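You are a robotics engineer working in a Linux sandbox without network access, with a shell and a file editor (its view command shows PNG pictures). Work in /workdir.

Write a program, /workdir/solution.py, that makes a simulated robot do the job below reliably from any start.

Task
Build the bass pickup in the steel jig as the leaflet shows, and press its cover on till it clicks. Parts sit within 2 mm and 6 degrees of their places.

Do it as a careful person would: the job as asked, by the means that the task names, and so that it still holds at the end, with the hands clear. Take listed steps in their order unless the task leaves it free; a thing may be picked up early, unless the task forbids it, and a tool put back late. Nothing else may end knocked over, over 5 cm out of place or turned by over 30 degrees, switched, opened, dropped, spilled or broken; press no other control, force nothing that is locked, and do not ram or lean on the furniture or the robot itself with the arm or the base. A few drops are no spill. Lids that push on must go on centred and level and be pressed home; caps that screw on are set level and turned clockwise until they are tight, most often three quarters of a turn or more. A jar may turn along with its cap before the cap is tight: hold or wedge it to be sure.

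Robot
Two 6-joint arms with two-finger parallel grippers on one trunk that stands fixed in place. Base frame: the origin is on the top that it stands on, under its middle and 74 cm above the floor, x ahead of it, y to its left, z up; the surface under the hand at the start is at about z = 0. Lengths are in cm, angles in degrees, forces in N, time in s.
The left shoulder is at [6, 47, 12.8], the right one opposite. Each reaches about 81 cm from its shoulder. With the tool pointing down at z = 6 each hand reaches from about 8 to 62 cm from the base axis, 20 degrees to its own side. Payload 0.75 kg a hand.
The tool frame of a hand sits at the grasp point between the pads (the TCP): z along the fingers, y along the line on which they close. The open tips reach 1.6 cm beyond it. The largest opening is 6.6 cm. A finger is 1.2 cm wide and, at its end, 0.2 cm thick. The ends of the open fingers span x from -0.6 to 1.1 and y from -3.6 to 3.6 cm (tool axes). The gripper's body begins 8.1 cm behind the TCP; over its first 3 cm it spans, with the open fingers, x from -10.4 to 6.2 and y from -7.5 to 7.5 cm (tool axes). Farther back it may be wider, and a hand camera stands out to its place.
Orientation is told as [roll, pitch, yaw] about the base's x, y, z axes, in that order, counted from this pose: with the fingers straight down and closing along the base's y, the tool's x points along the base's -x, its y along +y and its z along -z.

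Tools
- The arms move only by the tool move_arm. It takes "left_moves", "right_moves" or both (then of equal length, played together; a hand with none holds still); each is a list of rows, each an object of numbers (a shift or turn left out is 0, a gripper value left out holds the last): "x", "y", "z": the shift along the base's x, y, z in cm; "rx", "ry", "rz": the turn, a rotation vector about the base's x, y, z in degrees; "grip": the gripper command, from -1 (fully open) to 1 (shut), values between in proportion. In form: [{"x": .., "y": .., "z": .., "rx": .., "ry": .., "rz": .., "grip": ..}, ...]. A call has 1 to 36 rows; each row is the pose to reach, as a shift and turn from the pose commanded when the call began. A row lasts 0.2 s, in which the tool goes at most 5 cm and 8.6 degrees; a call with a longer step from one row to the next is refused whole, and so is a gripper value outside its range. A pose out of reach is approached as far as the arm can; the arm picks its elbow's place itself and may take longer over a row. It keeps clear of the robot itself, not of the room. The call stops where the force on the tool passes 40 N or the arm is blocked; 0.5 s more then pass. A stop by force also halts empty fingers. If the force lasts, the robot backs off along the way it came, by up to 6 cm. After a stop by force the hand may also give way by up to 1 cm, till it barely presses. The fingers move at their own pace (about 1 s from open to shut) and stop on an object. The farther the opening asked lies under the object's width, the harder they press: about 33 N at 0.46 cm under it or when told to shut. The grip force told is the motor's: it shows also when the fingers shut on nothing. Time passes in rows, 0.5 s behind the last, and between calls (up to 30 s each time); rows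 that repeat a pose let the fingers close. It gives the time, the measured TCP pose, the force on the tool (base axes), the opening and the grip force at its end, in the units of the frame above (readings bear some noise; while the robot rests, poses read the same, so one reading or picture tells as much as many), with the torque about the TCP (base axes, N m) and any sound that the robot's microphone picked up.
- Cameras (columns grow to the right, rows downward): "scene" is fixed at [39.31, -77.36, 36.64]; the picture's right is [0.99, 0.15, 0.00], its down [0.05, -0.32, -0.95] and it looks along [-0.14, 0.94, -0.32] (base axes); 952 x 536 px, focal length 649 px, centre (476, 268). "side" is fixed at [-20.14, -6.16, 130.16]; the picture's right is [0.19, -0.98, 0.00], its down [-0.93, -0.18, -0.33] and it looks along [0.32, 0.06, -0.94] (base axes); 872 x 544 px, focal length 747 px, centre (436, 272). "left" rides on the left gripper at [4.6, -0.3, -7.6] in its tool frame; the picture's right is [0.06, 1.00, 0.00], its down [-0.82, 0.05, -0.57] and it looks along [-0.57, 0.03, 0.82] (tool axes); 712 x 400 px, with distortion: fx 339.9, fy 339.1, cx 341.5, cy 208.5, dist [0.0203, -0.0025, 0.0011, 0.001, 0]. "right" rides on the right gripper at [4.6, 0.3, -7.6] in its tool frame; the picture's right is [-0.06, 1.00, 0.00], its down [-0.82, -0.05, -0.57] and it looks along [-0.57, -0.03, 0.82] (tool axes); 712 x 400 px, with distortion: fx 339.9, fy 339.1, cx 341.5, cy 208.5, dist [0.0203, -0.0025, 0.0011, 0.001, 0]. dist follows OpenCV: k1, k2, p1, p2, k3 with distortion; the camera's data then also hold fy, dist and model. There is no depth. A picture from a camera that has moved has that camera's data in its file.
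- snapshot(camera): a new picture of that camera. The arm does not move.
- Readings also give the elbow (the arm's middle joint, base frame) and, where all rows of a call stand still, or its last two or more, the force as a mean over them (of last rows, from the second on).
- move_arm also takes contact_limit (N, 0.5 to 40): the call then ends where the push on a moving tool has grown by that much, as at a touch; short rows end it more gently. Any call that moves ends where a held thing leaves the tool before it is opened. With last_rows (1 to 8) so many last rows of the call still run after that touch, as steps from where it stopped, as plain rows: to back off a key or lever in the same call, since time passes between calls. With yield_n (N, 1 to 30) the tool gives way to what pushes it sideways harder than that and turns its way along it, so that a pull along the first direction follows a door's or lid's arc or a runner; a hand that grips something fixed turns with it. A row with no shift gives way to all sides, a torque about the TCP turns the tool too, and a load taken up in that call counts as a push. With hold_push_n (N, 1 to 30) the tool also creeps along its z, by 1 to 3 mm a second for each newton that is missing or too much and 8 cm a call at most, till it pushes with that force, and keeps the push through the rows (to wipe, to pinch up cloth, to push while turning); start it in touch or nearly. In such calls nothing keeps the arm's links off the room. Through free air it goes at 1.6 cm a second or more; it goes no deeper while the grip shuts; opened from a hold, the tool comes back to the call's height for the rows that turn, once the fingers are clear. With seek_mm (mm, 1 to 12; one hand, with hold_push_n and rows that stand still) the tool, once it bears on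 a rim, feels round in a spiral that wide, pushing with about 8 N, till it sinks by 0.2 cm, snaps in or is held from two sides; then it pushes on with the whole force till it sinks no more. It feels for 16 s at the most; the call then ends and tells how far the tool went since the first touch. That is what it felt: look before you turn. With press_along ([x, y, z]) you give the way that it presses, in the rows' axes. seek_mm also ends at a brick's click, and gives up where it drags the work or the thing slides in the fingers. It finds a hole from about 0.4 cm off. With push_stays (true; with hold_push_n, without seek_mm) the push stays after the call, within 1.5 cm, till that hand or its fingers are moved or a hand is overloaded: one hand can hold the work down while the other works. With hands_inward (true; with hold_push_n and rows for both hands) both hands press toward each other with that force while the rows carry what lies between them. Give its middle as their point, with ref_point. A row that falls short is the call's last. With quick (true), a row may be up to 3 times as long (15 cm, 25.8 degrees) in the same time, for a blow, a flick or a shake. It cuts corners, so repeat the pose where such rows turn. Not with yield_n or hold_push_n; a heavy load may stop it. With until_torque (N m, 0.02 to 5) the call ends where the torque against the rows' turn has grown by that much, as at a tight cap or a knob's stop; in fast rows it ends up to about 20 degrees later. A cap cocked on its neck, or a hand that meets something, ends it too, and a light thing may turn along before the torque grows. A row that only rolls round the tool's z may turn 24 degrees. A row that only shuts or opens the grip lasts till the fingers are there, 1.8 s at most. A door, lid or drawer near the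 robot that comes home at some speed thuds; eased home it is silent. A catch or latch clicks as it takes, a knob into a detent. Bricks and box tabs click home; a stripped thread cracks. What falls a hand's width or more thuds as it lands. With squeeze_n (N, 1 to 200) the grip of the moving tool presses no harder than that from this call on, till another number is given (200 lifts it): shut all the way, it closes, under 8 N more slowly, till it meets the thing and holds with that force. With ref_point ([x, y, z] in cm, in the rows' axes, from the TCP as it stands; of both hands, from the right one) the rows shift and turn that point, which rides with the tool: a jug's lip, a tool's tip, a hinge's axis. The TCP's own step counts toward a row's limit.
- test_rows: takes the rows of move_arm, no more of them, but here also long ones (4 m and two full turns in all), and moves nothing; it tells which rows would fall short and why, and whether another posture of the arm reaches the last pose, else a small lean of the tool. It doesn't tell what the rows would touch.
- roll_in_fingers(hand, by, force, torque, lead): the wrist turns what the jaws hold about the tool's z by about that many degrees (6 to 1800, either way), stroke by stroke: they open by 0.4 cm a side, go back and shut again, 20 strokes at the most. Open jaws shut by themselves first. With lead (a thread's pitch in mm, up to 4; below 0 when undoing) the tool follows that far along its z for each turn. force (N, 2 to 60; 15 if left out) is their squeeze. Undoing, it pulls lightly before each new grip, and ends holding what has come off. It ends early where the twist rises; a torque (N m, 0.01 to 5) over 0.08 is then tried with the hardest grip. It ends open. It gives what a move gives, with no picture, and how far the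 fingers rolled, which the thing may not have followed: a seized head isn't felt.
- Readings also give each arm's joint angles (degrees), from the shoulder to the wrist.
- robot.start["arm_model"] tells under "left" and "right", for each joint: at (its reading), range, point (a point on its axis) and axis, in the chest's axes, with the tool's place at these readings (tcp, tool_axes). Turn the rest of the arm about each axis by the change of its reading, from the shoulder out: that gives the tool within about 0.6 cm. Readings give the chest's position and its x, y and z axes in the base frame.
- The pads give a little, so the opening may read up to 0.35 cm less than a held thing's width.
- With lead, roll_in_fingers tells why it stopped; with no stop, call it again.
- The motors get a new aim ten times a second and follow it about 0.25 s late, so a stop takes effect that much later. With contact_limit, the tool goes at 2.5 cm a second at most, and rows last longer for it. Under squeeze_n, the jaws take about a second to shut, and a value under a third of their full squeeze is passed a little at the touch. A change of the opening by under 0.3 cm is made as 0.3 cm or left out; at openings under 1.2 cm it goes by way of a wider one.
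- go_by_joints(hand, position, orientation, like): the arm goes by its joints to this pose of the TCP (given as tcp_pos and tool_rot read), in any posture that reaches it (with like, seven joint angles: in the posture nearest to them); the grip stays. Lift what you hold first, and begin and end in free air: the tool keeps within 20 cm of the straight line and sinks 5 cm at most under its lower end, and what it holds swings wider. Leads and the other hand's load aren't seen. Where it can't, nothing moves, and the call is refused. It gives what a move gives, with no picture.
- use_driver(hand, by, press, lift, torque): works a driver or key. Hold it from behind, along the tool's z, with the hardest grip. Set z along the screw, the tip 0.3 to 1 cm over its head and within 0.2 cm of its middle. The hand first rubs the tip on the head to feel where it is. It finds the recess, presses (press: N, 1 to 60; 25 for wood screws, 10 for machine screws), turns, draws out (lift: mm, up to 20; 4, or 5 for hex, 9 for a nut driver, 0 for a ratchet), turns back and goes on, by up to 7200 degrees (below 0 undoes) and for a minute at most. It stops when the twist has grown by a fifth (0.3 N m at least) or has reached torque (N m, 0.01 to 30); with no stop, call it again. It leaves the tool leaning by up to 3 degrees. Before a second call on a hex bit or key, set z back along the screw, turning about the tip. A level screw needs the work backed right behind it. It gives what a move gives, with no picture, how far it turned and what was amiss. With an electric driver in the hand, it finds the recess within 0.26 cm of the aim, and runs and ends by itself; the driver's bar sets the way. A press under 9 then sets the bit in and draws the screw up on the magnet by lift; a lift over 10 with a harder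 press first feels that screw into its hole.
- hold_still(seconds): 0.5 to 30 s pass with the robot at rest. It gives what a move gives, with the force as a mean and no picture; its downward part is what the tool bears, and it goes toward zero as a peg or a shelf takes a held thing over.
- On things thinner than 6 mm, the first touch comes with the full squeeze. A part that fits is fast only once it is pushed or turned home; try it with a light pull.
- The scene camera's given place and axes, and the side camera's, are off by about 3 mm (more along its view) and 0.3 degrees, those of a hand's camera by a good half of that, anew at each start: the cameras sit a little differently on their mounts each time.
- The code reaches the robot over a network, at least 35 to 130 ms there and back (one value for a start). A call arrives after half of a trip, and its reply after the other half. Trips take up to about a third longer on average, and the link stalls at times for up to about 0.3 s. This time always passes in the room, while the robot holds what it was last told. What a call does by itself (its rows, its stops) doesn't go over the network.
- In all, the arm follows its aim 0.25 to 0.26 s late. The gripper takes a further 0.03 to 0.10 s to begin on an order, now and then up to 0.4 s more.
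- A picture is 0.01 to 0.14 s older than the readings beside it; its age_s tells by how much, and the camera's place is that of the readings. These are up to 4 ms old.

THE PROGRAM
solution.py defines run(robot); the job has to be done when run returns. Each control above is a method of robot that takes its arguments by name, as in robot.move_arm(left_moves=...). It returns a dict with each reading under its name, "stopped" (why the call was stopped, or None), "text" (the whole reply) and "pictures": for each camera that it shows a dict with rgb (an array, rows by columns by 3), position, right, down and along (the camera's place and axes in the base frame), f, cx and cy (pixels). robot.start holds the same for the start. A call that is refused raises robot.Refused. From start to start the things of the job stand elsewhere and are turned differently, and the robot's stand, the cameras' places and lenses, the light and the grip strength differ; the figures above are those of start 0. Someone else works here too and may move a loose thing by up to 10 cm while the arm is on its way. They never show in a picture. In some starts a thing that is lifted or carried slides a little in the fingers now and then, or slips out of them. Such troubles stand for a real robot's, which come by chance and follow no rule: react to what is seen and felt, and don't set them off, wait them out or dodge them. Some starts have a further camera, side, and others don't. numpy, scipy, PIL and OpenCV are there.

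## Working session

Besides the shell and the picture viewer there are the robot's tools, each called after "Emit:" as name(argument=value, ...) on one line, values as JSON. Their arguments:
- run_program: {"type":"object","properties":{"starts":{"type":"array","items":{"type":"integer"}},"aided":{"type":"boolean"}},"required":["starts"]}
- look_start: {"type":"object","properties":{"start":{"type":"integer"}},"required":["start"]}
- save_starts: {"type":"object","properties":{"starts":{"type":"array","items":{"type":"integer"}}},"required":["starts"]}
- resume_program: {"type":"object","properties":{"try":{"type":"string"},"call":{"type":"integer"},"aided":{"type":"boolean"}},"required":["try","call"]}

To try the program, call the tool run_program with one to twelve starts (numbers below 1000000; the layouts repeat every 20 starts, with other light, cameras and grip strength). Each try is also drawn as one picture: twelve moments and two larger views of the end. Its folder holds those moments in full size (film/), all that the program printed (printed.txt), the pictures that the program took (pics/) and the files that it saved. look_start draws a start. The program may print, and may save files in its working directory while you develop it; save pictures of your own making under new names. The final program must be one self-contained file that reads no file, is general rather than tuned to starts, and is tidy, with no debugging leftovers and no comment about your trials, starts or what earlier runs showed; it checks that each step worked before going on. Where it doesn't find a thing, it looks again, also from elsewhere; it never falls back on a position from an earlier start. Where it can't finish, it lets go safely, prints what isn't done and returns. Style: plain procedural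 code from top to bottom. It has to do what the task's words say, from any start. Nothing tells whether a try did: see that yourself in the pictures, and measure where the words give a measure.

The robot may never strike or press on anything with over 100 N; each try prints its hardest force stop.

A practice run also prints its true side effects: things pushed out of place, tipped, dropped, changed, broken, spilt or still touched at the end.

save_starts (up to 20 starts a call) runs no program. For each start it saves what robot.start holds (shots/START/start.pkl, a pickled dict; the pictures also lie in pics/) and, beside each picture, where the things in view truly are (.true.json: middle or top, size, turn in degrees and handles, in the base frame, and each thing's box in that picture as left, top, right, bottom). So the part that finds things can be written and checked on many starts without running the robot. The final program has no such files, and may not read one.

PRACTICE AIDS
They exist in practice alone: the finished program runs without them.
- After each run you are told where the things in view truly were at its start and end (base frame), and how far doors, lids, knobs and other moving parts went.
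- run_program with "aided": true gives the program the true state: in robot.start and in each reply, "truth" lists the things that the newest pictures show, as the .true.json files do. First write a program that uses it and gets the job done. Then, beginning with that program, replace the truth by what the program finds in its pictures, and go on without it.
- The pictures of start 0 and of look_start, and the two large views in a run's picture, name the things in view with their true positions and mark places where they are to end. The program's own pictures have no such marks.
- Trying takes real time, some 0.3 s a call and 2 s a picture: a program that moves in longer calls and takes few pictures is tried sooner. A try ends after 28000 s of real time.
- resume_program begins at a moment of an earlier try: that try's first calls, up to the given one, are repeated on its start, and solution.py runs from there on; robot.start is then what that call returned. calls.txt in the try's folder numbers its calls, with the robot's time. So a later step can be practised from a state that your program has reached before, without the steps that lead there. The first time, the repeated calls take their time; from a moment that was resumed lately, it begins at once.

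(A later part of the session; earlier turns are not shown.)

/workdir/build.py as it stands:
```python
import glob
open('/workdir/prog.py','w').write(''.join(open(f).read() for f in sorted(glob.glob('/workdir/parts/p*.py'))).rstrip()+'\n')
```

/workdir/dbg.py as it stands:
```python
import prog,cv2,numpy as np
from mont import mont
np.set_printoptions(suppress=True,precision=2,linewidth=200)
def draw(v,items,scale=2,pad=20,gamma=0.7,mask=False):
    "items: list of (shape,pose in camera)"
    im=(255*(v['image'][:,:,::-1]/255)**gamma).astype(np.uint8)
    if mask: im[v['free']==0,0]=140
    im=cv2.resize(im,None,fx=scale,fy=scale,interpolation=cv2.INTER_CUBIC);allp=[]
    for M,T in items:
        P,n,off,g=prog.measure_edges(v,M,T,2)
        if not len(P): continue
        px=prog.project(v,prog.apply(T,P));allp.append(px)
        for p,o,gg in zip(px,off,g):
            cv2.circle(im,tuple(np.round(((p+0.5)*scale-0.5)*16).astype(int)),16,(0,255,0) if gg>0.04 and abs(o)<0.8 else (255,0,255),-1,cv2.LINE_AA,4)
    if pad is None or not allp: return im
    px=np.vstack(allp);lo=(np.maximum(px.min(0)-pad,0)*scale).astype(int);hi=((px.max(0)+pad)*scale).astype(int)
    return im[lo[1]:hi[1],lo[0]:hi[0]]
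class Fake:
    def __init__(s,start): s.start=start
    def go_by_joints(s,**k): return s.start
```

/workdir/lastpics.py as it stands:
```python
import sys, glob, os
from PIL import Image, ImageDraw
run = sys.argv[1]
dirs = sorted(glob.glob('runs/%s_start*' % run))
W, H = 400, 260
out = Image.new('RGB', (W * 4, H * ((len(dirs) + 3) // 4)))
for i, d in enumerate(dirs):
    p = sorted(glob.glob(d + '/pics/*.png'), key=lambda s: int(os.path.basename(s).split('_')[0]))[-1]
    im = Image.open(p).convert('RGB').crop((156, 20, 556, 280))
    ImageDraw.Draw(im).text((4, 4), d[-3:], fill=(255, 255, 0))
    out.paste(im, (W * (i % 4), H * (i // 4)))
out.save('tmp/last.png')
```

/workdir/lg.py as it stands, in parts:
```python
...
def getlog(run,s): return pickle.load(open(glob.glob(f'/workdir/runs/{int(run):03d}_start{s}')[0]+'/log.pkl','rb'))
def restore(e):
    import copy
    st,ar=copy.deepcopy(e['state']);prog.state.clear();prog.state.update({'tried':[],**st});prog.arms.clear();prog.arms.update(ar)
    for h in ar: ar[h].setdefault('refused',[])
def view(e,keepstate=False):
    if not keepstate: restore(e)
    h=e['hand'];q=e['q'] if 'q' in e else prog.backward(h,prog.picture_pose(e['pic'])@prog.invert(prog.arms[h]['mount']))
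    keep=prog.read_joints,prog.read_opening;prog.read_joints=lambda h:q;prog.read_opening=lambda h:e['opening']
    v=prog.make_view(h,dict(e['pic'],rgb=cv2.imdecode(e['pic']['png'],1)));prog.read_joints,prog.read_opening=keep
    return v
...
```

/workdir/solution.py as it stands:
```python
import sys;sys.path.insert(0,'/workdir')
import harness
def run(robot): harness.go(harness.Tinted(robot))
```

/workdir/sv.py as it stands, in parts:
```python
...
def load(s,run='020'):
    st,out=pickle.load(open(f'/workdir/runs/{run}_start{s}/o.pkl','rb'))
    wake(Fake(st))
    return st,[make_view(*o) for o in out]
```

View /workdir/tmp/v.png

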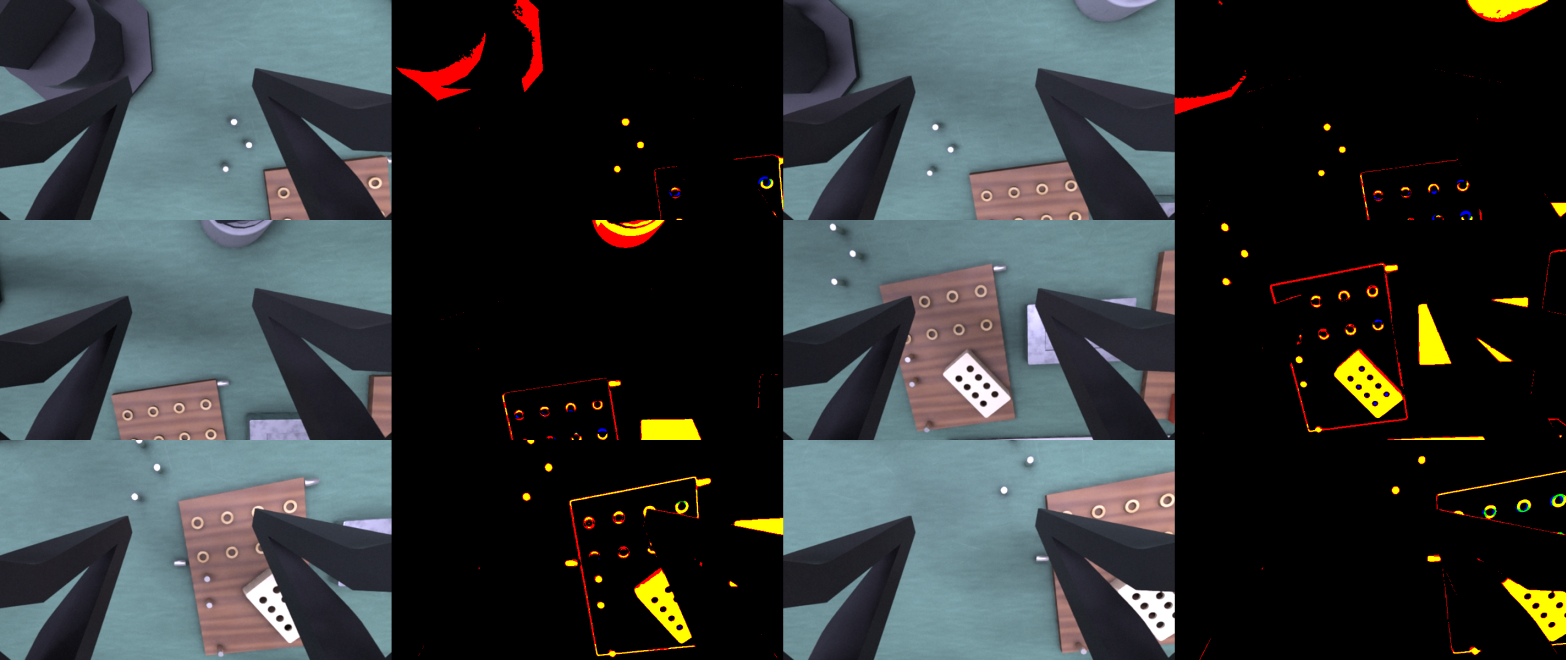

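```bash
cd /workdir; cat > t91.py <<'E'
from lg import *
L=getlog(68,210)
restore(L[30])
v=view(L[9],True)
l=np.log(cv2.GaussianBlur(v['image'],(0,0),1)+6);t=np.dstack([l[...,0]-l[...,1],l[...,2]-l[...,1],l[...,1]])
print('tinted table',np.median(t[20:130,250:450].reshape(-1,3),0), v['image'][20:130,250:450].mean((0,1)))
import glob
out=[]
for d in sorted(glob.glob('runs/0[3-6]*_start*')):
    n=int(d[5:8])
    if n>=65: continue
    try: L=pickle.load(open(d+'/ck_'+sorted([x.split('ck_')[1] for x in glob.glob(d+'/ck_*.pkl')])[0],'rb'))
    except Exception as e: continue
    for h in L[1]: out.append((d[5:],h,*np.array(L[1][h]['table tone']).round(2)))
seen={}
for o in out: seen[(o[0].split('start')[1],o[1])]=o
a=np.array([o[2:] for o in seen.values()]);print(len(a),a.min(0),a.max(0),np.percentile(a[:,0]+a[:,1],[0,1,5,50,95,100]))
for o in sorted(seen.values(),key=lambda o:-(o[2]+o[3]))[:8]: print(o)
E
python3 t91.py; grep -n "table tone" parts/*.py
```

```text
tinted table [-0.23  0.05  4.98] [109.61 140.05 147.6 ]
212 [-0.36 -0.27  4.42] [-0.12 -0.08  5.28] [-0.51 -0.48 -0.47 -0.42 -0.37 -0.34]
('050_start40', 'right', np.float32(-0.17), np.float32(-0.17), np.float32(4.68))
('040_start48', 'right', np.float32(-0.22), np.float32(-0.13), np.float32(4.85))
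('056_start142', 'right', np.float32(-0.2), np.float32(-0.15), np.float32(4.68))
('050_start46', 'left', np.float32(-0.23), np.float32(-0.13), np.float32(4.75))
('046_start0', 'right', np.float32(-0.14), np.float32(-0.22), np.float32(4.64))
('043_start7', 'left', np.float32(-0.17), np.float32(-0.19), np.float32(4.57))
('048_start111', 'right', np.float32(-0.16), np.float32(-0.2), np.float32(4.79))
('062_start157', 'right', np.float32(-0.21), np.float32(-0.15), np.float32(4.79))
parts/p2_motion.py:194:                      "table tone": np.array([-0.24, -0.2, 4.7])}
parts/p4_finder.py:22:            arms[view["hand"]]["table tone"] = np.median(tone[table], 0)
parts/p4_finder.py:23:        red, blue, light = np.moveaxis(tone - arms[view["hand"]]["table tone"], -1, 0)
```

```bash
cd /workdir; python3 build.py; cp prog.py solution.py; cp prog.py prog_v2.py; awk 'length>120' solution.py | wc -l; python3 -m pyflakes solution.py 2>&1 | head; grep -n "open(\|pickle\|truth" solution.py | head; wc solution.py
```

```text
0
python3.13: No module named pyflakes
 2032 12947 97837 solution.py
```

Emit:
run_program(starts=[512,513,514,515,516,517,518,519,520,521,522,523])

```text
start 512: the program ran to its end; ended at 912 s after 462 calls; force stops 0; side effects: none; picture: runs/069_start512/film.png
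truly, at the start (base frame, cm): base plate middle [18.4, 31.9, 1.6], turned -5.0 degrees; ferrite bar middle [17.9, 22.6, 2.0], turned -95.0 degrees; wound coil middle [31.1, 21.1, 1.6], turned 141.0 degrees; ferrite bar middle [22.5, 22.2, 2.0], turned -95.0 degrees; wound coil middle [38.6, 30.4, 1.3], turned 42.0 degrees; pole piece middle [40.6, -10.6, 0.9], turned -70.0 degrees; pole piece middle [15.1, -15.8, 1.8], turned 57.0 degrees; pole piece middle [13.3, -20.2, 0.9], turned -124.0 degrees; pole piece middle [10.1, -18.0, 0.9], turned -134.0 degrees; pole piece middle [22.1, -8.0, 0.5], turned 60.0 degrees; pole piece middle [38.0, -27.2, 0.9], turned -78.0 degrees; pole piece middle [29.0, -23.6, 1.8], turned -145.0 degrees; pole piece middle [13.4, -7.8, 0.5], turned 88.0 degrees; pickup cover middle [34.9, -15.4, 2.1], turned -99.0 degrees; leaflet middle [52.5, 3.0, 13.3], turned -90.0 degrees; pole board middle [27.0, -17.5, 0.7], turned -90.0 degrees
truly, at the end (base frame, cm): base plate middle [25.0, 3.0, 2.6], turned 90.0 degrees; ferrite bar middle [26.2, 3.1, 2.4], turned -90.0 degrees; wound coil middle [23.9, 3.1, 3.5], turned -90.0 degrees; ferrite bar middle [23.9, 3.0, 2.4], turned -90.0 degrees; wound coil middle [26.2, 3.0, 3.4], turned 90.0 degrees; pole piece middle [26.2, 2.1, 3.7], turned 24.0 degrees; pole piece middle [23.9, 0.3, 3.7], turned 149.0 degrees; pole piece middle [23.9, 2.1, 3.7], turned 146.0 degrees; pole piece middle [23.9, 3.9, 3.7], turned 159.0 degrees; pole piece middle [26.2, 5.7, 3.7], turned -136.0 degrees; pole piece middle [26.2, 0.3, 3.7], turned -82.0 degrees; pole piece middle [23.9, 5.7, 3.7], turned 123.0 degrees; pole piece middle [26.2, 3.9, 3.7], turned 176.0 degrees; pickup cover middle [25.0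, 3.0, 3.2], turned -90.0 degrees; coil board middle [27.7, 21.7, 0.8], turned -95.0 degrees; pole board middle [27.0, -17.5, 0.7], turned -90.0 degrees
The pickup is built and its cover has clicked home.

start 513: the program ran to its end; ended at 828 s after 440 calls; force stops 0; side effects: none; picture: runs/069_start513/film.png
truly, at the start (base frame, cm): base plate middle [26.6, 28.1, 1.8], turned -88.0 degrees; ferrite bar middle [8.0, 27.3, 2.0], turned -88.0 degrees; wound coil middle [28.9, 36.9, 1.5], turned -157.0 degrees; ferrite bar middle [12.6, 27.5, 2.0], turned -88.0 degrees; wound coil middle [20.8, 27.8, 1.6], turned -88.0 degrees; pole piece middle [15.8, -21.9, 0.9], turned 131.0 degrees; pole piece middle [0.8, -20.3, 0.9], turned 49.0 degrees; pole piece middle [2.3, -16.7, 0.9], turned -101.0 degrees; pole piece middle [10.3, -25.1, 0.9], turned 7.0 degrees; pole piece middle [16.7, -14.4, 1.8], turned -115.0 degrees; pole piece middle [17.1, -17.8, 1.8], turned -83.0 degrees; pole piece middle [24.3, -20.0, 1.8], turned 42.0 degrees; pole piece middle [15.0, -4.2, 1.8], turned 118.0 degrees; pickup cover middle [24.7, -12.3, 2.1], turned -176.0 degrees; leaflet middle [42.8, 11.1, 13.3], turned -91.0 degrees; pole board middle [17.0, -12.5, 0.7], turned -90.0 degrees
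truly, at the end (base frame, cm): base plate middle [15.0, 8.0, 2.6], turned -90.0 degrees; ferrite bar middle [16.1, 7.9, 2.4], turned -90.0 degrees; wound coil middle [16.1, 8.0, 3.5], turned -90.0 degrees; ferrite bar middle [13.8, 8.0, 2.4], turned 90.0 degrees; wound coil middle [13.8, 7.9, 3.5], turned 90.0 degrees; pole piece middle [16.1, 10.6, 3.7], turned 62.0 degrees; pole piece middle [16.1, 7.1, 3.7], turned -9.0 degrees; pole piece middle [16.1, 8.9, 3.7], turned -164.0 degrees; pole piece middle [16.1, 5.3, 3.7], turned -45.0 degrees; pole piece middle [13.8, 8.8, 3.7], turned -165.0 degrees; pole piece middle [13.8, 7.0, 3.7], turned -137.0 degrees; pole piece middle [13.8, 5.3, 3.7], turned -5.0 degrees; pole piece middle [13.8, 10.6, 3.7], turned -162.0 degrees; pickup cover middle [15.0, 8.0, 3.2], turned -90.0 degrees; coil board middle [17.8, 27.7, 0.8], turned -88.0 degrees; pole board middle [17.0, -12.5, 0.7], turned -90.0 degrees
the left arm was stopped: stopped in row 6 (left hand): the held thing left the tool; the commanded pose is now the measured one
the pole is not where it was
The pickup is built and its cover has clicked home.

start 514: the program ran to its end; ended at 823 s after 424 calls; force stops 0; side effects: none; picture: runs/069_start514/film.png
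truly, at the start (base frame, cm): base plate middle [43.1, 34.3, 1.8], turned -78.0 degrees; ferrite bar middle [22.2, 33.5, 2.0], turned -90.0 degrees; wound coil middle [30.2, 33.5, 1.6], turned -90.0 degrees; ferrite bar middle [26.8, 33.5, 2.0], turned -90.0 degrees; wound coil middle [31.0, 43.0, 1.3], turned -167.0 degrees; pole piece middle [28.6, -11.0, 1.8], turned -98.0 degrees; pole piece middle [14.1, -10.8, 0.9], turned 102.0 degrees; pole piece middle [19.8, -19.0, 0.9], turned 77.0 degrees; pole piece middle [24.4, -9.6, 1.8], turned -117.0 degrees; pole piece middle [28.1, -15.2, 1.8], turned 33.0 degrees; pole piece middle [18.4, 1.8, 0.9], turned -89.0 degrees; pole piece middle [37.3, 0.9, 1.8], turned -110.0 degrees; pole piece middle [33.5, -1.2, 1.8], turned -4.0 degrees; pickup cover middle [35.0, -12.6, 2.1], turned -68.0 degrees; pole board middle [32.0, -7.5, 0.7], turned -90.0 degrees; steel pickup jig middle [30.0, 13.0, 1.0], turned -90.0 degrees
truly, at the end (base frame, cm): base plate middle [30.0, 13.0, 2.6], turned -90.0 degrees; ferrite bar middle [31.1, 13.0, 2.4], turned 90.0 degrees; wound coil middle [28.8, 13.0, 3.5], turned -90.0 degrees; ferrite bar middle [28.8, 13.0, 2.4], turned 90.0 degrees; wound coil middle [31.1, 13.0, 3.5], turned -90.0 degrees; pole piece middle [28.8, 12.1, 3.7], turned -146.0 degrees; pole piece middle [31.1, 12.1, 3.7], turned 157.0 degrees; pole piece middle [28.8, 15.7, 3.7], turned 86.0 degrees; pole piece middle [31.1, 10.3, 3.7], turned -113.0 degrees; pole piece middle [28.8, 13.9, 3.7], turned 23.0 degrees; pole piece middle [31.1, 15.7, 3.7], turned -1.0 degrees; pole piece middle [31.1, 13.9, 3.7], turned -64.0 degrees; pole piece middle [28.8, 10.3, 3.7], turned 9.0 degrees; pickup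 cover middle [30.0, 13.0, 3.2], turned 90.0 degrees; coil board middle [32.0, 33.5, 0.8], turned -90.0 degrees; steel pickup jig middle [30.0, 13.0, 1.0], turned -90.0 degrees
The pickup is built and its cover has clicked home.

start 515: the program ran to its end; ended at 978 s after 506 calls; force stops 0; side effects: none; picture: runs/069_start515/film.png
truly, at the start (base frame, cm): base plate middle [35.6, 19.5, 1.7], turned -178.0 degrees; ferrite bar middle [17.2, 28.5, 2.0], turned -90.0 degrees; wound coil middle [36.1, 33.2, 1.6], turned 107.0 degrees; ferrite bar middle [21.8, 28.5, 2.0], turned -90.0 degrees; wound coil middle [30.0, 28.5, 1.6], turned -90.0 degrees; pole piece middle [33.2, -21.8, 0.9], turned -102.0 degrees; pole piece middle [17.1, -26.5, 0.9], turned -83.0 degrees; pole piece middle [12.4, -24.7, 0.9], turned 170.0 degrees; pole piece middle [13.2, -14.6, 0.5], turned -94.0 degrees; pole piece middle [38.6, -10.0, 1.8], turned 34.0 degrees; pole piece middle [23.0, -20.7, 1.8], turned -18.0 degrees; pole piece middle [26.8, -18.6, 1.8], turned -30.0 degrees; pole piece middle [14.6, -5.2, 1.8], turned 166.0 degrees; pickup cover middle [33.0, -12.5, 2.1], turned -90.0 degrees; pole board middle [27.0, -12.5, 0.7], turned -90.0 degrees; steel pickup jig middle [25.0, 8.0, 1.0], turned -90.0 degrees
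truly, at the end (base frame, cm): base plate middle [25.0, 8.0, 2.6], turned -90.0 degrees; ferrite bar middle [26.1, 8.1, 2.4], turned 90.0 degrees; wound coil middle [26.1, 8.1, 3.5], turned 90.0 degrees; ferrite bar middle [23.8, 8.0, 2.4], turned -90.0 degrees; wound coil middle [23.9, 8.1, 3.5], turned -90.0 degrees; pole piece middle [23.9, 9.0, 3.7], turned -102.0 degrees; pole piece middle [26.1, 7.2, 3.7], turned -176.0 degrees; pole piece middle [26.1, 5.4, 3.7], turned 80.0 degrees; pole piece middle [26.1, 10.8, 3.7], turned 61.0 degrees; pole piece middle [26.2, 9.0, 3.7], turned -148.0 degrees; pole piece middle [23.9, 5.4, 3.7], turned -130.0 degrees; pole piece middle [23.9, 7.2, 3.7], turned -120.0 degrees; pole piece middle [23.9, 10.8, 3.7], turned 74.0 degrees; pickup cover middle [25.0, 8.0, 3.2], turned -90.0 degrees; coil board middle [27.0, 28.5, 0.8], turned -90.0 degrees; pole board middle [27.0, -12.5, 0.7], turned -90.0 degrees
the left arm was stopped: stopped in row 8 (left hand): the held thing left the tool; the commanded pose is now the measured one
the plate is not where it was
The pickup is built and its cover has clicked home.

start 516: the program ran to its end; ended at 827 s after 455 calls; force stops 0; side effects: none; picture: runs/069_start516/film.png
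truly, at the start (base frame, cm): base plate middle [25.8, 23.5, 1.8], turned -90.0 degrees; ferrite bar middle [7.2, 23.5, 2.0], turned -90.0 degrees; wound coil middle [30.1, 30.8, 1.5], turned -179.0 degrees; ferrite bar middle [11.8, 23.5, 2.0], turned -90.0 degrees; wound coil middle [18.6, 15.4, 1.6], turned -14.0 degrees; pole piece middle [14.2, -16.6, 1.8], turned -174.0 degrees; pole piece middle [10.0, -32.4, 0.9], turned -32.0 degrees; pole piece middle [2.1, -25.6, 0.9], turned 45.0 degrees; pole piece middle [5.8, -28.7, 0.9], turned 153.0 degrees; pole piece middle [17.9, -13.2, 1.8], turned -151.0 degrees; pole piece middle [17.1, -9.1, 1.8], turned -98.0 degrees; pole piece middle [25.2, -22.4, 1.8], turned -103.0 degrees; pole piece middle [28.2, -22.3, 1.8], turned -157.0 degrees; pickup cover middle [23.6, -15.2, 2.1], turned -87.0 degrees; leaflet middle [42.7, 3.3, 13.3], turned -90.0 degrees; steel pickup jig middle [15.0, 3.0, 1.0], turned -90.0 degrees
truly, at the end (base frame, cm): base plate middle [15.0, 3.0, 2.6], turned -90.0 degrees; ferrite bar middle [13.8, 3.0, 2.4], turned -90.0 degrees; wound coil middle [13.9, 3.0, 3.5], turned 90.0 degrees; ferrite bar middle [16.1, 3.0, 2.4], turned -90.0 degrees; wound coil middle [16.1, 3.0, 3.5], turned -90.0 degrees; pole piece middle [13.8, 3.9, 3.7], turned 137.0 degrees; pole piece middle [16.1, 5.7, 3.7], turned -136.0 degrees; pole piece middle [16.1, 3.9, 3.7], turned -36.0 degrees; pole piece middle [16.1, 2.1, 3.7], turned 93.0 degrees; pole piece middle [13.8, 5.7, 3.7], turned 164.0 degrees; pole piece middle [16.1, 0.3, 3.7], turned -152.0 degrees; pole piece middle [13.8, 0.3, 3.7], turned -76.0 degrees; pole piece middle [13.8, 2.1, 3.7], turned 46.0 degrees; pickup cover middle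 [15.0, 3.0, 3.2], turned -90.0 degrees; coil board middle [17.0, 23.5, 0.8], turned -90.0 degrees; pole board middle [17.6, -15.5, 0.7], turned -87.0 degrees
The pickup is built and its cover has clicked home.

start 517: the program ran to its end; ended at 854 s after 443 calls; force stops 0; side effects: none; picture: runs/069_start517/film.png
truly, at the start (base frame, cm): base plate middle [30.4, 28.3, 1.8], turned 95.0 degrees; ferrite bar middle [12.2, 23.5, 2.0], turned -90.0 degrees; wound coil middle [18.1, 31.9, 1.6], turned -173.0 degrees; ferrite bar middle [16.8, 23.5, 2.0], turned -90.0 degrees; wound coil middle [32.3, 15.4, 1.6], turned 42.0 degrees; pole piece middle [21.2, -17.9, 1.8], turned 80.0 degrees; pole piece middle [7.6, -32.4, 0.9], turned -136.0 degrees; pole piece middle [14.4, -30.0, 0.9], turned -173.0 degrees; pole piece middle [15.2, -20.0, 1.8], turned -50.0 degrees; pole piece middle [20.6, -7.9, 0.5], turned -1.0 degrees; pole piece middle [22.9, -23.4, 1.8], turned -163.0 degrees; pole piece middle [30.8, -19.9, 1.8], turned -25.0 degrees; pole piece middle [8.5, -14.1, 0.9], turned -36.0 degrees; pickup cover middle [28.6, -12.6, 2.1], turned 150.0 degrees; leaflet middle [47.5, 3.0, 13.3], turned -90.0 degrees; pole board middle [22.0, -17.5, 0.7], turned -90.0 degrees
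truly, at the end (base frame, cm): base plate middle [20.0, 3.1, 2.6], turned 90.0 degrees; ferrite bar middle [21.2, 3.0, 2.4], turned -90.0 degrees; wound coil middle [18.9, 3.1, 3.5], turned -90.0 degrees; ferrite bar middle [18.9, 3.1, 2.4], turned 90.0 degrees; wound coil middle [21.2, 3.1, 3.5], turned 90.0 degrees; pole piece middle [18.9, 2.2, 3.7], turned 11.0 degrees; pole piece middle [21.2, 4.0, 3.7], turned 52.0 degrees; pole piece middle [21.2, 0.4, 3.7], turned -148.0 degrees; pole piece middle [18.9, 5.8, 3.7], turned -134.0 degrees; pole piece middle [21.2, 5.8, 3.7], turned 135.0 degrees; pole piece middle [18.9, 0.4, 3.7], turned 124.0 degrees; pole piece middle [18.9, 4.0, 3.7], turned -167.0 degrees; pole piece middle [21.2, 2.2, 3.7], turned -121.0 degrees; pickup cover middle [20.0, 3.1, 3.2], turned 90.0 degrees; coil board middle [22.0, 23.5, 0.8], turned -90.0 degrees; pole board middle [22.0, -17.5, 0.7], turned -90.0 degrees
The pickup is built and its cover has clicked home.

start 518: the program ran to its end; ended at 773 s after 406 calls; force stops 0; side effects: none; picture: runs/069_start518/film.png
truly, at the start (base frame, cm): base plate middle [38.2, 9.4, 1.7], turned -77.0 degrees; ferrite bar middle [17.2, 18.5, 2.0], turned -90.0 degrees; wound coil middle [16.7, 10.6, 1.6], turned -180.0 degrees; ferrite bar middle [21.8, 18.5, 2.0], turned -90.0 degrees; wound coil middle [30.2, 13.3, 1.6], turned -87.0 degrees; pole piece middle [21.6, -21.3, 1.8], turned 27.0 degrees; pole piece middle [10.7, -22.9, 0.9], turned 118.0 degrees; pole piece middle [16.0, -30.7, 1.8], turned -25.0 degrees; pole piece middle [11.7, -34.4, 0.9], turned 121.0 degrees; pole piece middle [40.3, -13.7, 0.9], turned 179.0 degrees; pole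 piece middle [35.4, -29.9, 1.8], turned 1.0 degrees; pole piece middle [37.8, -18.9, 1.8], turned 19.0 degrees; pole piece middle [26.6, -16.0, 1.8], turned -50.0 degrees; pickup cover middle [28.6, -23.4, 2.1], turned 7.0 degrees; pole board middle [27.0, -22.5, 0.7], turned -90.0 degrees; coil board middle [27.0, 18.5, 0.8], turned -90.0 degrees
truly, at the end (base frame, cm): base plate middle [25.0, -2.0, 2.6], turned -90.0 degrees; ferrite bar middle [26.2, -2.0, 2.4], turned -90.0 degrees; wound coil middle [26.1, -1.9, 3.5], turned 90.0 degrees; ferrite bar middle [23.9, -2.0, 2.4], turned -90.0 degrees; wound coil middle [23.9, -1.9, 3.5], turned -90.0 degrees; pole piece middle [23.9, -4.7, 3.7], turned 119.0 degrees; pole piece middle [23.9, -1.1, 3.7], turned -150.0 degrees; pole piece middle [26.2, -4.7, 3.7], turned 0.0 degrees; pole piece middle [23.8, 0.8, 3.7], turned -29.0 degrees; pole piece middle [26.1, -1.1, 3.7], turned 59.0 degrees; pole piece middle [26.1, 0.7, 3.7], turned 91.0 degrees; pole piece middle [23.9, -2.9, 3.7], turned 38.0 degrees; pickup cover middle [25.0, -2.0, 3.2], turned 90.0 degrees; pole board middle [26.9, -22.5, 0.7], turned -90.0 degrees; coil board middle [27.0, 18.5, 0.8], turned -90.0 degrees; steel pickup jig middle [25.0, -2.0, 1.0], turned -90.0 degrees
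The pickup is built and its cover has clicked home.

start 519: the program ran to its end; ended at 824 s after 428 calls; force stops 0; side effects: none; picture: runs/069_start519/film.png
truly, at the start (base frame, cm): base plate middle [30.8, 23.5, 1.8], turned -90.0 degrees; ferrite bar middle [12.2, 23.5, 2.0], turned -90.0 degrees; wound coil middle [29.8, 14.1, 1.1], turned 180.0 degrees; ferrite bar middle [16.8, 23.5, 2.0], turned -90.0 degrees; wound coil middle [35.8, 30.7, 0.7], turned 89.0 degrees; pole piece middle [19.0, -17.1, 1.8], turned -41.0 degrees; pole piece middle [2.7, -23.9, 0.9], turned 53.0 degrees; pole piece middle [6.4, -28.1, 0.9], turned 58.0 degrees; pole piece middle [8.8, -18.9, 0.9], turned -144.0 degrees; pole piece middle [15.6, -8.0, 0.5], turned -11.0 degrees; pole piece middle [21.4, -12.7, 1.8], turned -178.0 degrees; pole piece middle [15.3, -13.8, 1.8], turned 12.0 degrees; pole piece middle [23.8, -23.3, 1.8], turned 167.0 degrees; pickup cover middle [29.7, -12.0, 2.1], turned -134.0 degrees; leaflet middle [47.5, 3.0, 13.3], turned -90.0 degrees; steel pickup jig middle [20.0, 3.0, 1.0], turned -90.0 degrees
truly, at the end (base frame, cm): base plate middle [20.0, 3.0, 2.6], turned 90.0 degrees; ferrite bar middle [18.8, 3.0, 2.4], turned -90.0 degrees; wound coil middle [18.9, 3.1, 3.5], turned -90.0 degrees; ferrite bar middle [21.2, 3.1, 2.4], turned 90.0 degrees; wound coil middle [21.2, 3.0, 3.5], turned -90.0 degrees; pole piece middle [18.9, 2.1, 3.7], turned 39.0 degrees; pole piece middle [21.2, 4.0, 3.7], turned -28.0 degrees; pole piece middle [21.2, 2.2, 3.7], turned -50.0 degrees; pole piece middle [21.2, 5.8, 3.7], turned 91.0 degrees; pole piece middle [18.9, 0.3, 3.7], turned -179.0 degrees;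 pole piece middle [18.9, 4.0, 3.7], turned -67.0 degrees; pole piece middle [18.9, 5.8, 3.7], turned 92.0 degrees; pickup cover middle [20.0, 3.0, 3.2], turned -90.0 degrees; coil board middle [22.0, 23.5, 0.8], turned -90.0 degrees; pole board middle [22.0, -17.5, 0.7], turned -90.0 degrees; steel pickup jig middle [20.0, 3.0, 1.0], turned -90.0 degrees
The pickup is built and its cover has clicked home.

start 520: the program ran to its end; ended at 810 s after 424 calls; force stops 0; side effects: none; picture: runs/069_start520/film.png
truly, at the start (base frame, cm): base plate middle [40.8, 23.5, 1.8], turned -90.0 degrees; ferrite bar middle [22.2, 23.5, 2.0], turned -90.0 degrees; wound coil middle [37.5, 13.8, 1.2], turned 6.0 degrees; ferrite bar middle [26.8, 23.5, 2.0], turned -90.0 degrees; wound coil middle [22.9, 32.6, 1.5], turned -70.0 degrees; pole piece middle [41.0, -21.9, 1.8], turned 163.0 degrees; pole piece middle [17.4, -20.8, 0.9], turned 127.0 degrees; pole piece middle [16.8, -24.7, 0.9], turned 5.0 degrees; pole piece middle [18.6, -32.4, 0.9], turned 89.0 degrees; pole piece middle [42.5, -15.5, 1.8], turned -98.0 degrees; pole piece middle [35.4, -20.3, 1.8], turned 56.0 degrees; pole piece middle [34.4, -25.7, 1.8], turned -50.0 degrees; pole piece middle [34.0, -13.7, 1.8], turned -93.0 degrees; pickup cover middle [42.7, -8.5, 2.0], turned -91.0 degrees; coil board middle [32.0, 23.5, 0.8], turned -90.0 degrees; steel pickup jig middle [30.0, 3.0, 1.0], turned -90.0 degrees
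truly, at the end (base frame, cm): base plate middle [30.0, 3.1, 2.6], turned 90.0 degrees; ferrite bar middle [28.9, 3.0, 2.4], turned -90.0 degrees; wound coil middle [31.2, 3.1, 3.5], turned -90.0 degrees; ferrite bar middle [31.2, 3.1, 2.4], turned -90.0 degrees; wound coil middle [28.8, 3.1, 3.5], turned -90.0 degrees; pole piece middle [28.9, 4.0, 3.7], turned 29.0 degrees; pole piece middle [31.2, 4.0, 3.7], turned 33.0 degrees; pole piece middle [31.2, 5.8, 3.7], turned -91.0 degrees; pole piece middle [31.2, 2.2, 3.7], turned -47.0 degrees; pole piece middle [31.2, 0.4, 3.7], turned 86.0 degrees; pole piece middle [28.8, 5.8, 3.7], turned -33.0 degrees; pole piece middle [28.9, 2.2, 3.7], turned -144.0 degrees; pole piece middle [28.9, 0.4, 3.7], turned 178.0 degrees; pickup cover middle [30.0, 3.1, 3.2], turned -90.0 degrees; coil board middle [32.0, 23.5, 0.8], turned -90.0 degrees; pole board middle [32.8, -17.5, 0.7], turned -90.0 degrees
The pickup is built and its cover has clicked home.

start 521: the program ran to its end; ended at 871 s after 458 calls; force stops 0; side effects: none; picture: runs/069_start521/film.png
truly, at the start (base frame, cm): base plate middle [35.4, 33.1, 1.8], turned 113.0 degrees; ferrite bar middle [17.9, 28.8, 2.0], turned -95.0 degrees; wound coil middle [26.7, 20.9, 1.6], turned 157.0 degrees; ferrite bar middle [22.5, 28.4, 2.0], turned -95.0 degrees; wound coil middle [23.3, 36.8, 1.6], turned -26.0 degrees; pole piece middle [19.9, -8.0, 1.8], turned -95.0 degrees; pole piece middle [11.1, -21.6, 0.9], turned 111.0 degrees; pole piece middle [19.6, -24.3, 0.9], turned -69.0 degrees; pole piece middle [19.4, -10.5, 1.8], turned -78.0 degrees; pole piece middle [27.4, -19.3, 1.8], turned 25.0 degrees; pole piece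 middle [26.8, -7.2, 1.8], turned 146.0 degrees; pole piece middle [21.8, -20.4, 1.8], turned 143.0 degrees; pole piece middle [36.0, -4.6, 1.8], turned -51.0 degrees; pickup cover middle [38.5, -20.1, 1.9], turned -34.0 degrees; pole board middle [27.0, -12.5, 0.7], turned -90.0 degrees; steel pickup jig middle [25.0, 8.0, 1.0], turned -90.0 degrees
truly, at the end (base frame, cm): base plate middle [25.0, 8.0, 2.6], turned -90.0 degrees; ferrite bar middle [26.2, 7.9, 2.4], turned -90.0 degrees; wound coil middle [26.2, 8.0, 3.5], turned 90.0 degrees; ferrite bar middle [23.8, 8.0, 2.4], turned -90.0 degrees; wound coil middle [23.9, 8.0, 3.5], turned 90.0 degrees; pole piece middle [23.9, 5.3, 3.7], turned 127.0 degrees; pole piece middle [26.2, 8.9, 3.7], turned 29.0 degrees; pole piece middle [23.9, 8.9, 3.7], turned -154.0 degrees; pole piece middle [23.9, 7.1, 3.7], turned -171.0 degrees; pole piece middle [26.2, 5.3, 3.7], turned -63.0 degrees; pole piece middle [26.1, 7.1, 3.7], turned 61.0 degrees; pole piece middle [23.9, 10.7, 3.7], turned 59.0 degrees; pole piece middle [26.2, 10.7, 3.7], turned 91.0 degrees; pickup cover middle [25.0, 8.0, 3.2], turned 90.0 degrees; coil board middle [27.7, 28.0, 0.8], turned -95.0 degrees; pole board middle [27.0, -12.5, 0.7], turned -90.0 degrees
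the pole is not where it was
the cover has swung round in the fingers
The pickup is built and its cover has clicked home.

start 522: the program ran to its end; ended at 837 s after 431 calls; force stops 0; side effects: none; picture: runs/069_start522/film.png
truly, at the start (base frame, cm): base plate middle [37.6, 14.0, 1.5], turned 1.0 degrees; ferrite bar middle [22.2, 23.5, 2.0], turned -90.0 degrees; wound coil middle [44.4, 22.5, 1.6], turned -75.0 degrees; ferrite bar middle [26.8, 23.5, 2.0], turned -90.0 degrees; wound coil middle [35.0, 23.5, 1.6], turned -90.0 degrees; pole piece middle [26.4, -21.9, 1.8], turned -25.0 degrees; pole piece middle [13.4, -27.4, 0.9], turned 78.0 degrees; pole piece middle [20.5, -22.3, 1.8], turned -22.0 degrees; pole piece middle [20.3, -17.8, 1.8], turned 35.0 degrees; pole piece middle [34.8, -10.0, 1.8], turned -155.0 degrees; pole piece middle [37.2, -15.7, 1.8], turned -21.0 degrees; pole piece middle [43.2, -14.2, 1.8], turned -79.0 degrees; pole piece middle [33.5, -24.0, 1.8], turned -132.0 degrees; pickup cover middle [41.0, -23.4, 2.1], turned -140.0 degrees; steel pickup jig middle [30.0, 3.0, 1.0], turned -90.0 degrees; coil board middle [32.0, 23.5, 0.8], turned -90.0 degrees
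truly, at the end (base frame, cm): base plate middle [30.0, 3.0, 2.6], turned -90.0 degrees; ferrite bar middle [28.8, 3.1, 2.4], turned -90.0 degrees; wound coil middle [28.9, 3.1, 3.5], turned -90.0 degrees; ferrite bar middle [31.2, 3.1, 2.4], turned -90.0 degrees; wound coil middle [31.1, 3.0, 3.5], turned -90.0 degrees; pole piece middle [28.9, 2.2, 3.7], turned -114.0 degrees; pole piece middle [31.1, 2.1, 3.7], turned -59.0 degrees; pole piece middle [28.9, 0.4, 3.7], turned 146.0 degrees; pole piece middle [31.2, 0.3, 3.7], turned -122.0 degrees; pickup cover middle [30.0, 3.0, 3.2], turned -90.0 degrees; coil board middle [32.0, 23.5, 0.8], turned -90.0 degrees; pole board middle [32.0, -17.5, 0.7], turned -90.0 degrees; steel pickup jig middle [30.0, 3.0, 1.0], turned -90.0 degrees
neither hand can take the coil where it lies
The pickup is built and its cover has clicked home.

start 523: the program ran to its end; ended at 825 s after 430 calls; force stops 0; side effects: none; picture: runs/069_start523/film.png
truly, at the start (base frame, cm): base plate middle [32.5, 32.4, 1.7], turned 58.0 degrees; ferrite bar middle [12.2, 23.5, 2.0], turned -90.0 degrees; wound coil middle [20.2, 23.5, 1.6], turned -90.0 degrees; ferrite bar middle [16.8, 23.5, 2.0], turned -90.0 degrees; wound coil middle [25.0, 23.5, 1.6], turned -90.0 degrees; pole piece middle [25.9, -10.9, 1.8], turned 54.0 degrees; pole piece middle [3.4, -21.8, 0.9], turned -176.0 degrees; pole piece middle [8.8, -18.9, 0.9], turned -172.0 degrees; pole piece middle [2.4, -28.8, 0.9], turned 8.0 degrees; pole piece middle [22.3, -24.7, 1.8], turned -62.0 degrees; pole piece middle [27.9, -7.2, 0.5], turned -1.0 degrees; pole piece middle [11.6, -9.5, 1.8], turned 22.0 degrees; pole piece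 middle [27.2, -25.1, 1.8], turned -106.0 degrees; pickup cover middle [33.6, -25.6, 1.8], turned 89.0 degrees; leaflet middle [47.5, 3.0, 13.3], turned -90.0 degrees; steel pickup jig middle [20.0, 3.0, 1.0], turned -90.0 degrees
truly, at the end (base frame, cm): base plate middle [20.0, 3.0, 2.6], turned 90.0 degrees; ferrite bar middle [18.9, 3.0, 2.4], turned -90.0 degrees; wound coil middle [21.1, 3.0, 3.5], turned -90.0 degrees; ferrite bar middle [21.2, 2.9, 2.4], turned -90.0 degrees; wound coil middle [18.9, 2.9, 3.5], turned -90.0 degrees; pole piece middle [18.9, 0.3, 3.7], turned 59.0 degrees; pole piece middle [21.2, 3.9, 3.7], turned 94.0 degrees; pole piece middle [18.9, 3.9, 3.7], turned 110.0 degrees; pole piece middle [21.2, 2.1, 3.7], turned -92.0 degrees; pole piece middle [18.9, 5.7, 3.7], turned -136.0 degrees; pole piece middle [21.2, 5.7, 3.7], turned -59.0 degrees; pole piece middle [18.9, 2.1, 3.7], turned 90.0 degrees; pole piece middle [21.2, 0.3, 3.7], turned 158.0 degrees; pickup cover middle [20.0, 3.0, 3.2], turned 90.0 degrees; coil board middle [22.0, 23.5, 0.8], turned -90.0 degrees; pole board middle [23.2, -16.6, 0.7], turned -91.0 degrees
The pickup is built and its cover has clicked home.
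```

```bash
cd /workdir; cp prog_v2.py final_v2.py; python3 lastpics.py 069; python3 - <<'E'
import json,glob
for s in (416,400,403):
    for f in glob.glob(f'shots/{s}/pics/*.true.json'):
        t=json.load(open(f));T=t['things'] if isinstance(t,dict) else t
        print(s,f[-20:],[(x['name'],x['centre'],x.get('turn')) for x in T if 'pole board' in x['name']])
E
```

```text
416 s/000_side.true.json []
416 /000_scene.true.json []
416 /000_right.true.json []
416 s/000_left.true.json []
400 s/000_side.true.json [('pole board', [32.8, -17.5, 0.7], None)]
400 /000_scene.true.json [('pole board', [32.8, -17.5, 0.7], None)]
400 /000_right.true.json [('pole board', [32.8, -17.5, 0.7], None)]
400 s/000_left.true.json [('pole board', [32.8, -17.5, 0.7], None)]
403 s/000_side.true.json [('pole board', [23.2, -16.6, 0.7], None)]
403 /000_scene.true.json [('pole board', [23.2, -16.6, 0.7], None)]
403 /000_right.true.json [('pole board', [23.2, -16.6, 0.7], None)]
403 s/000_left.true.json [('pole board', [23.2, -16.6, 0.7], None)]
```

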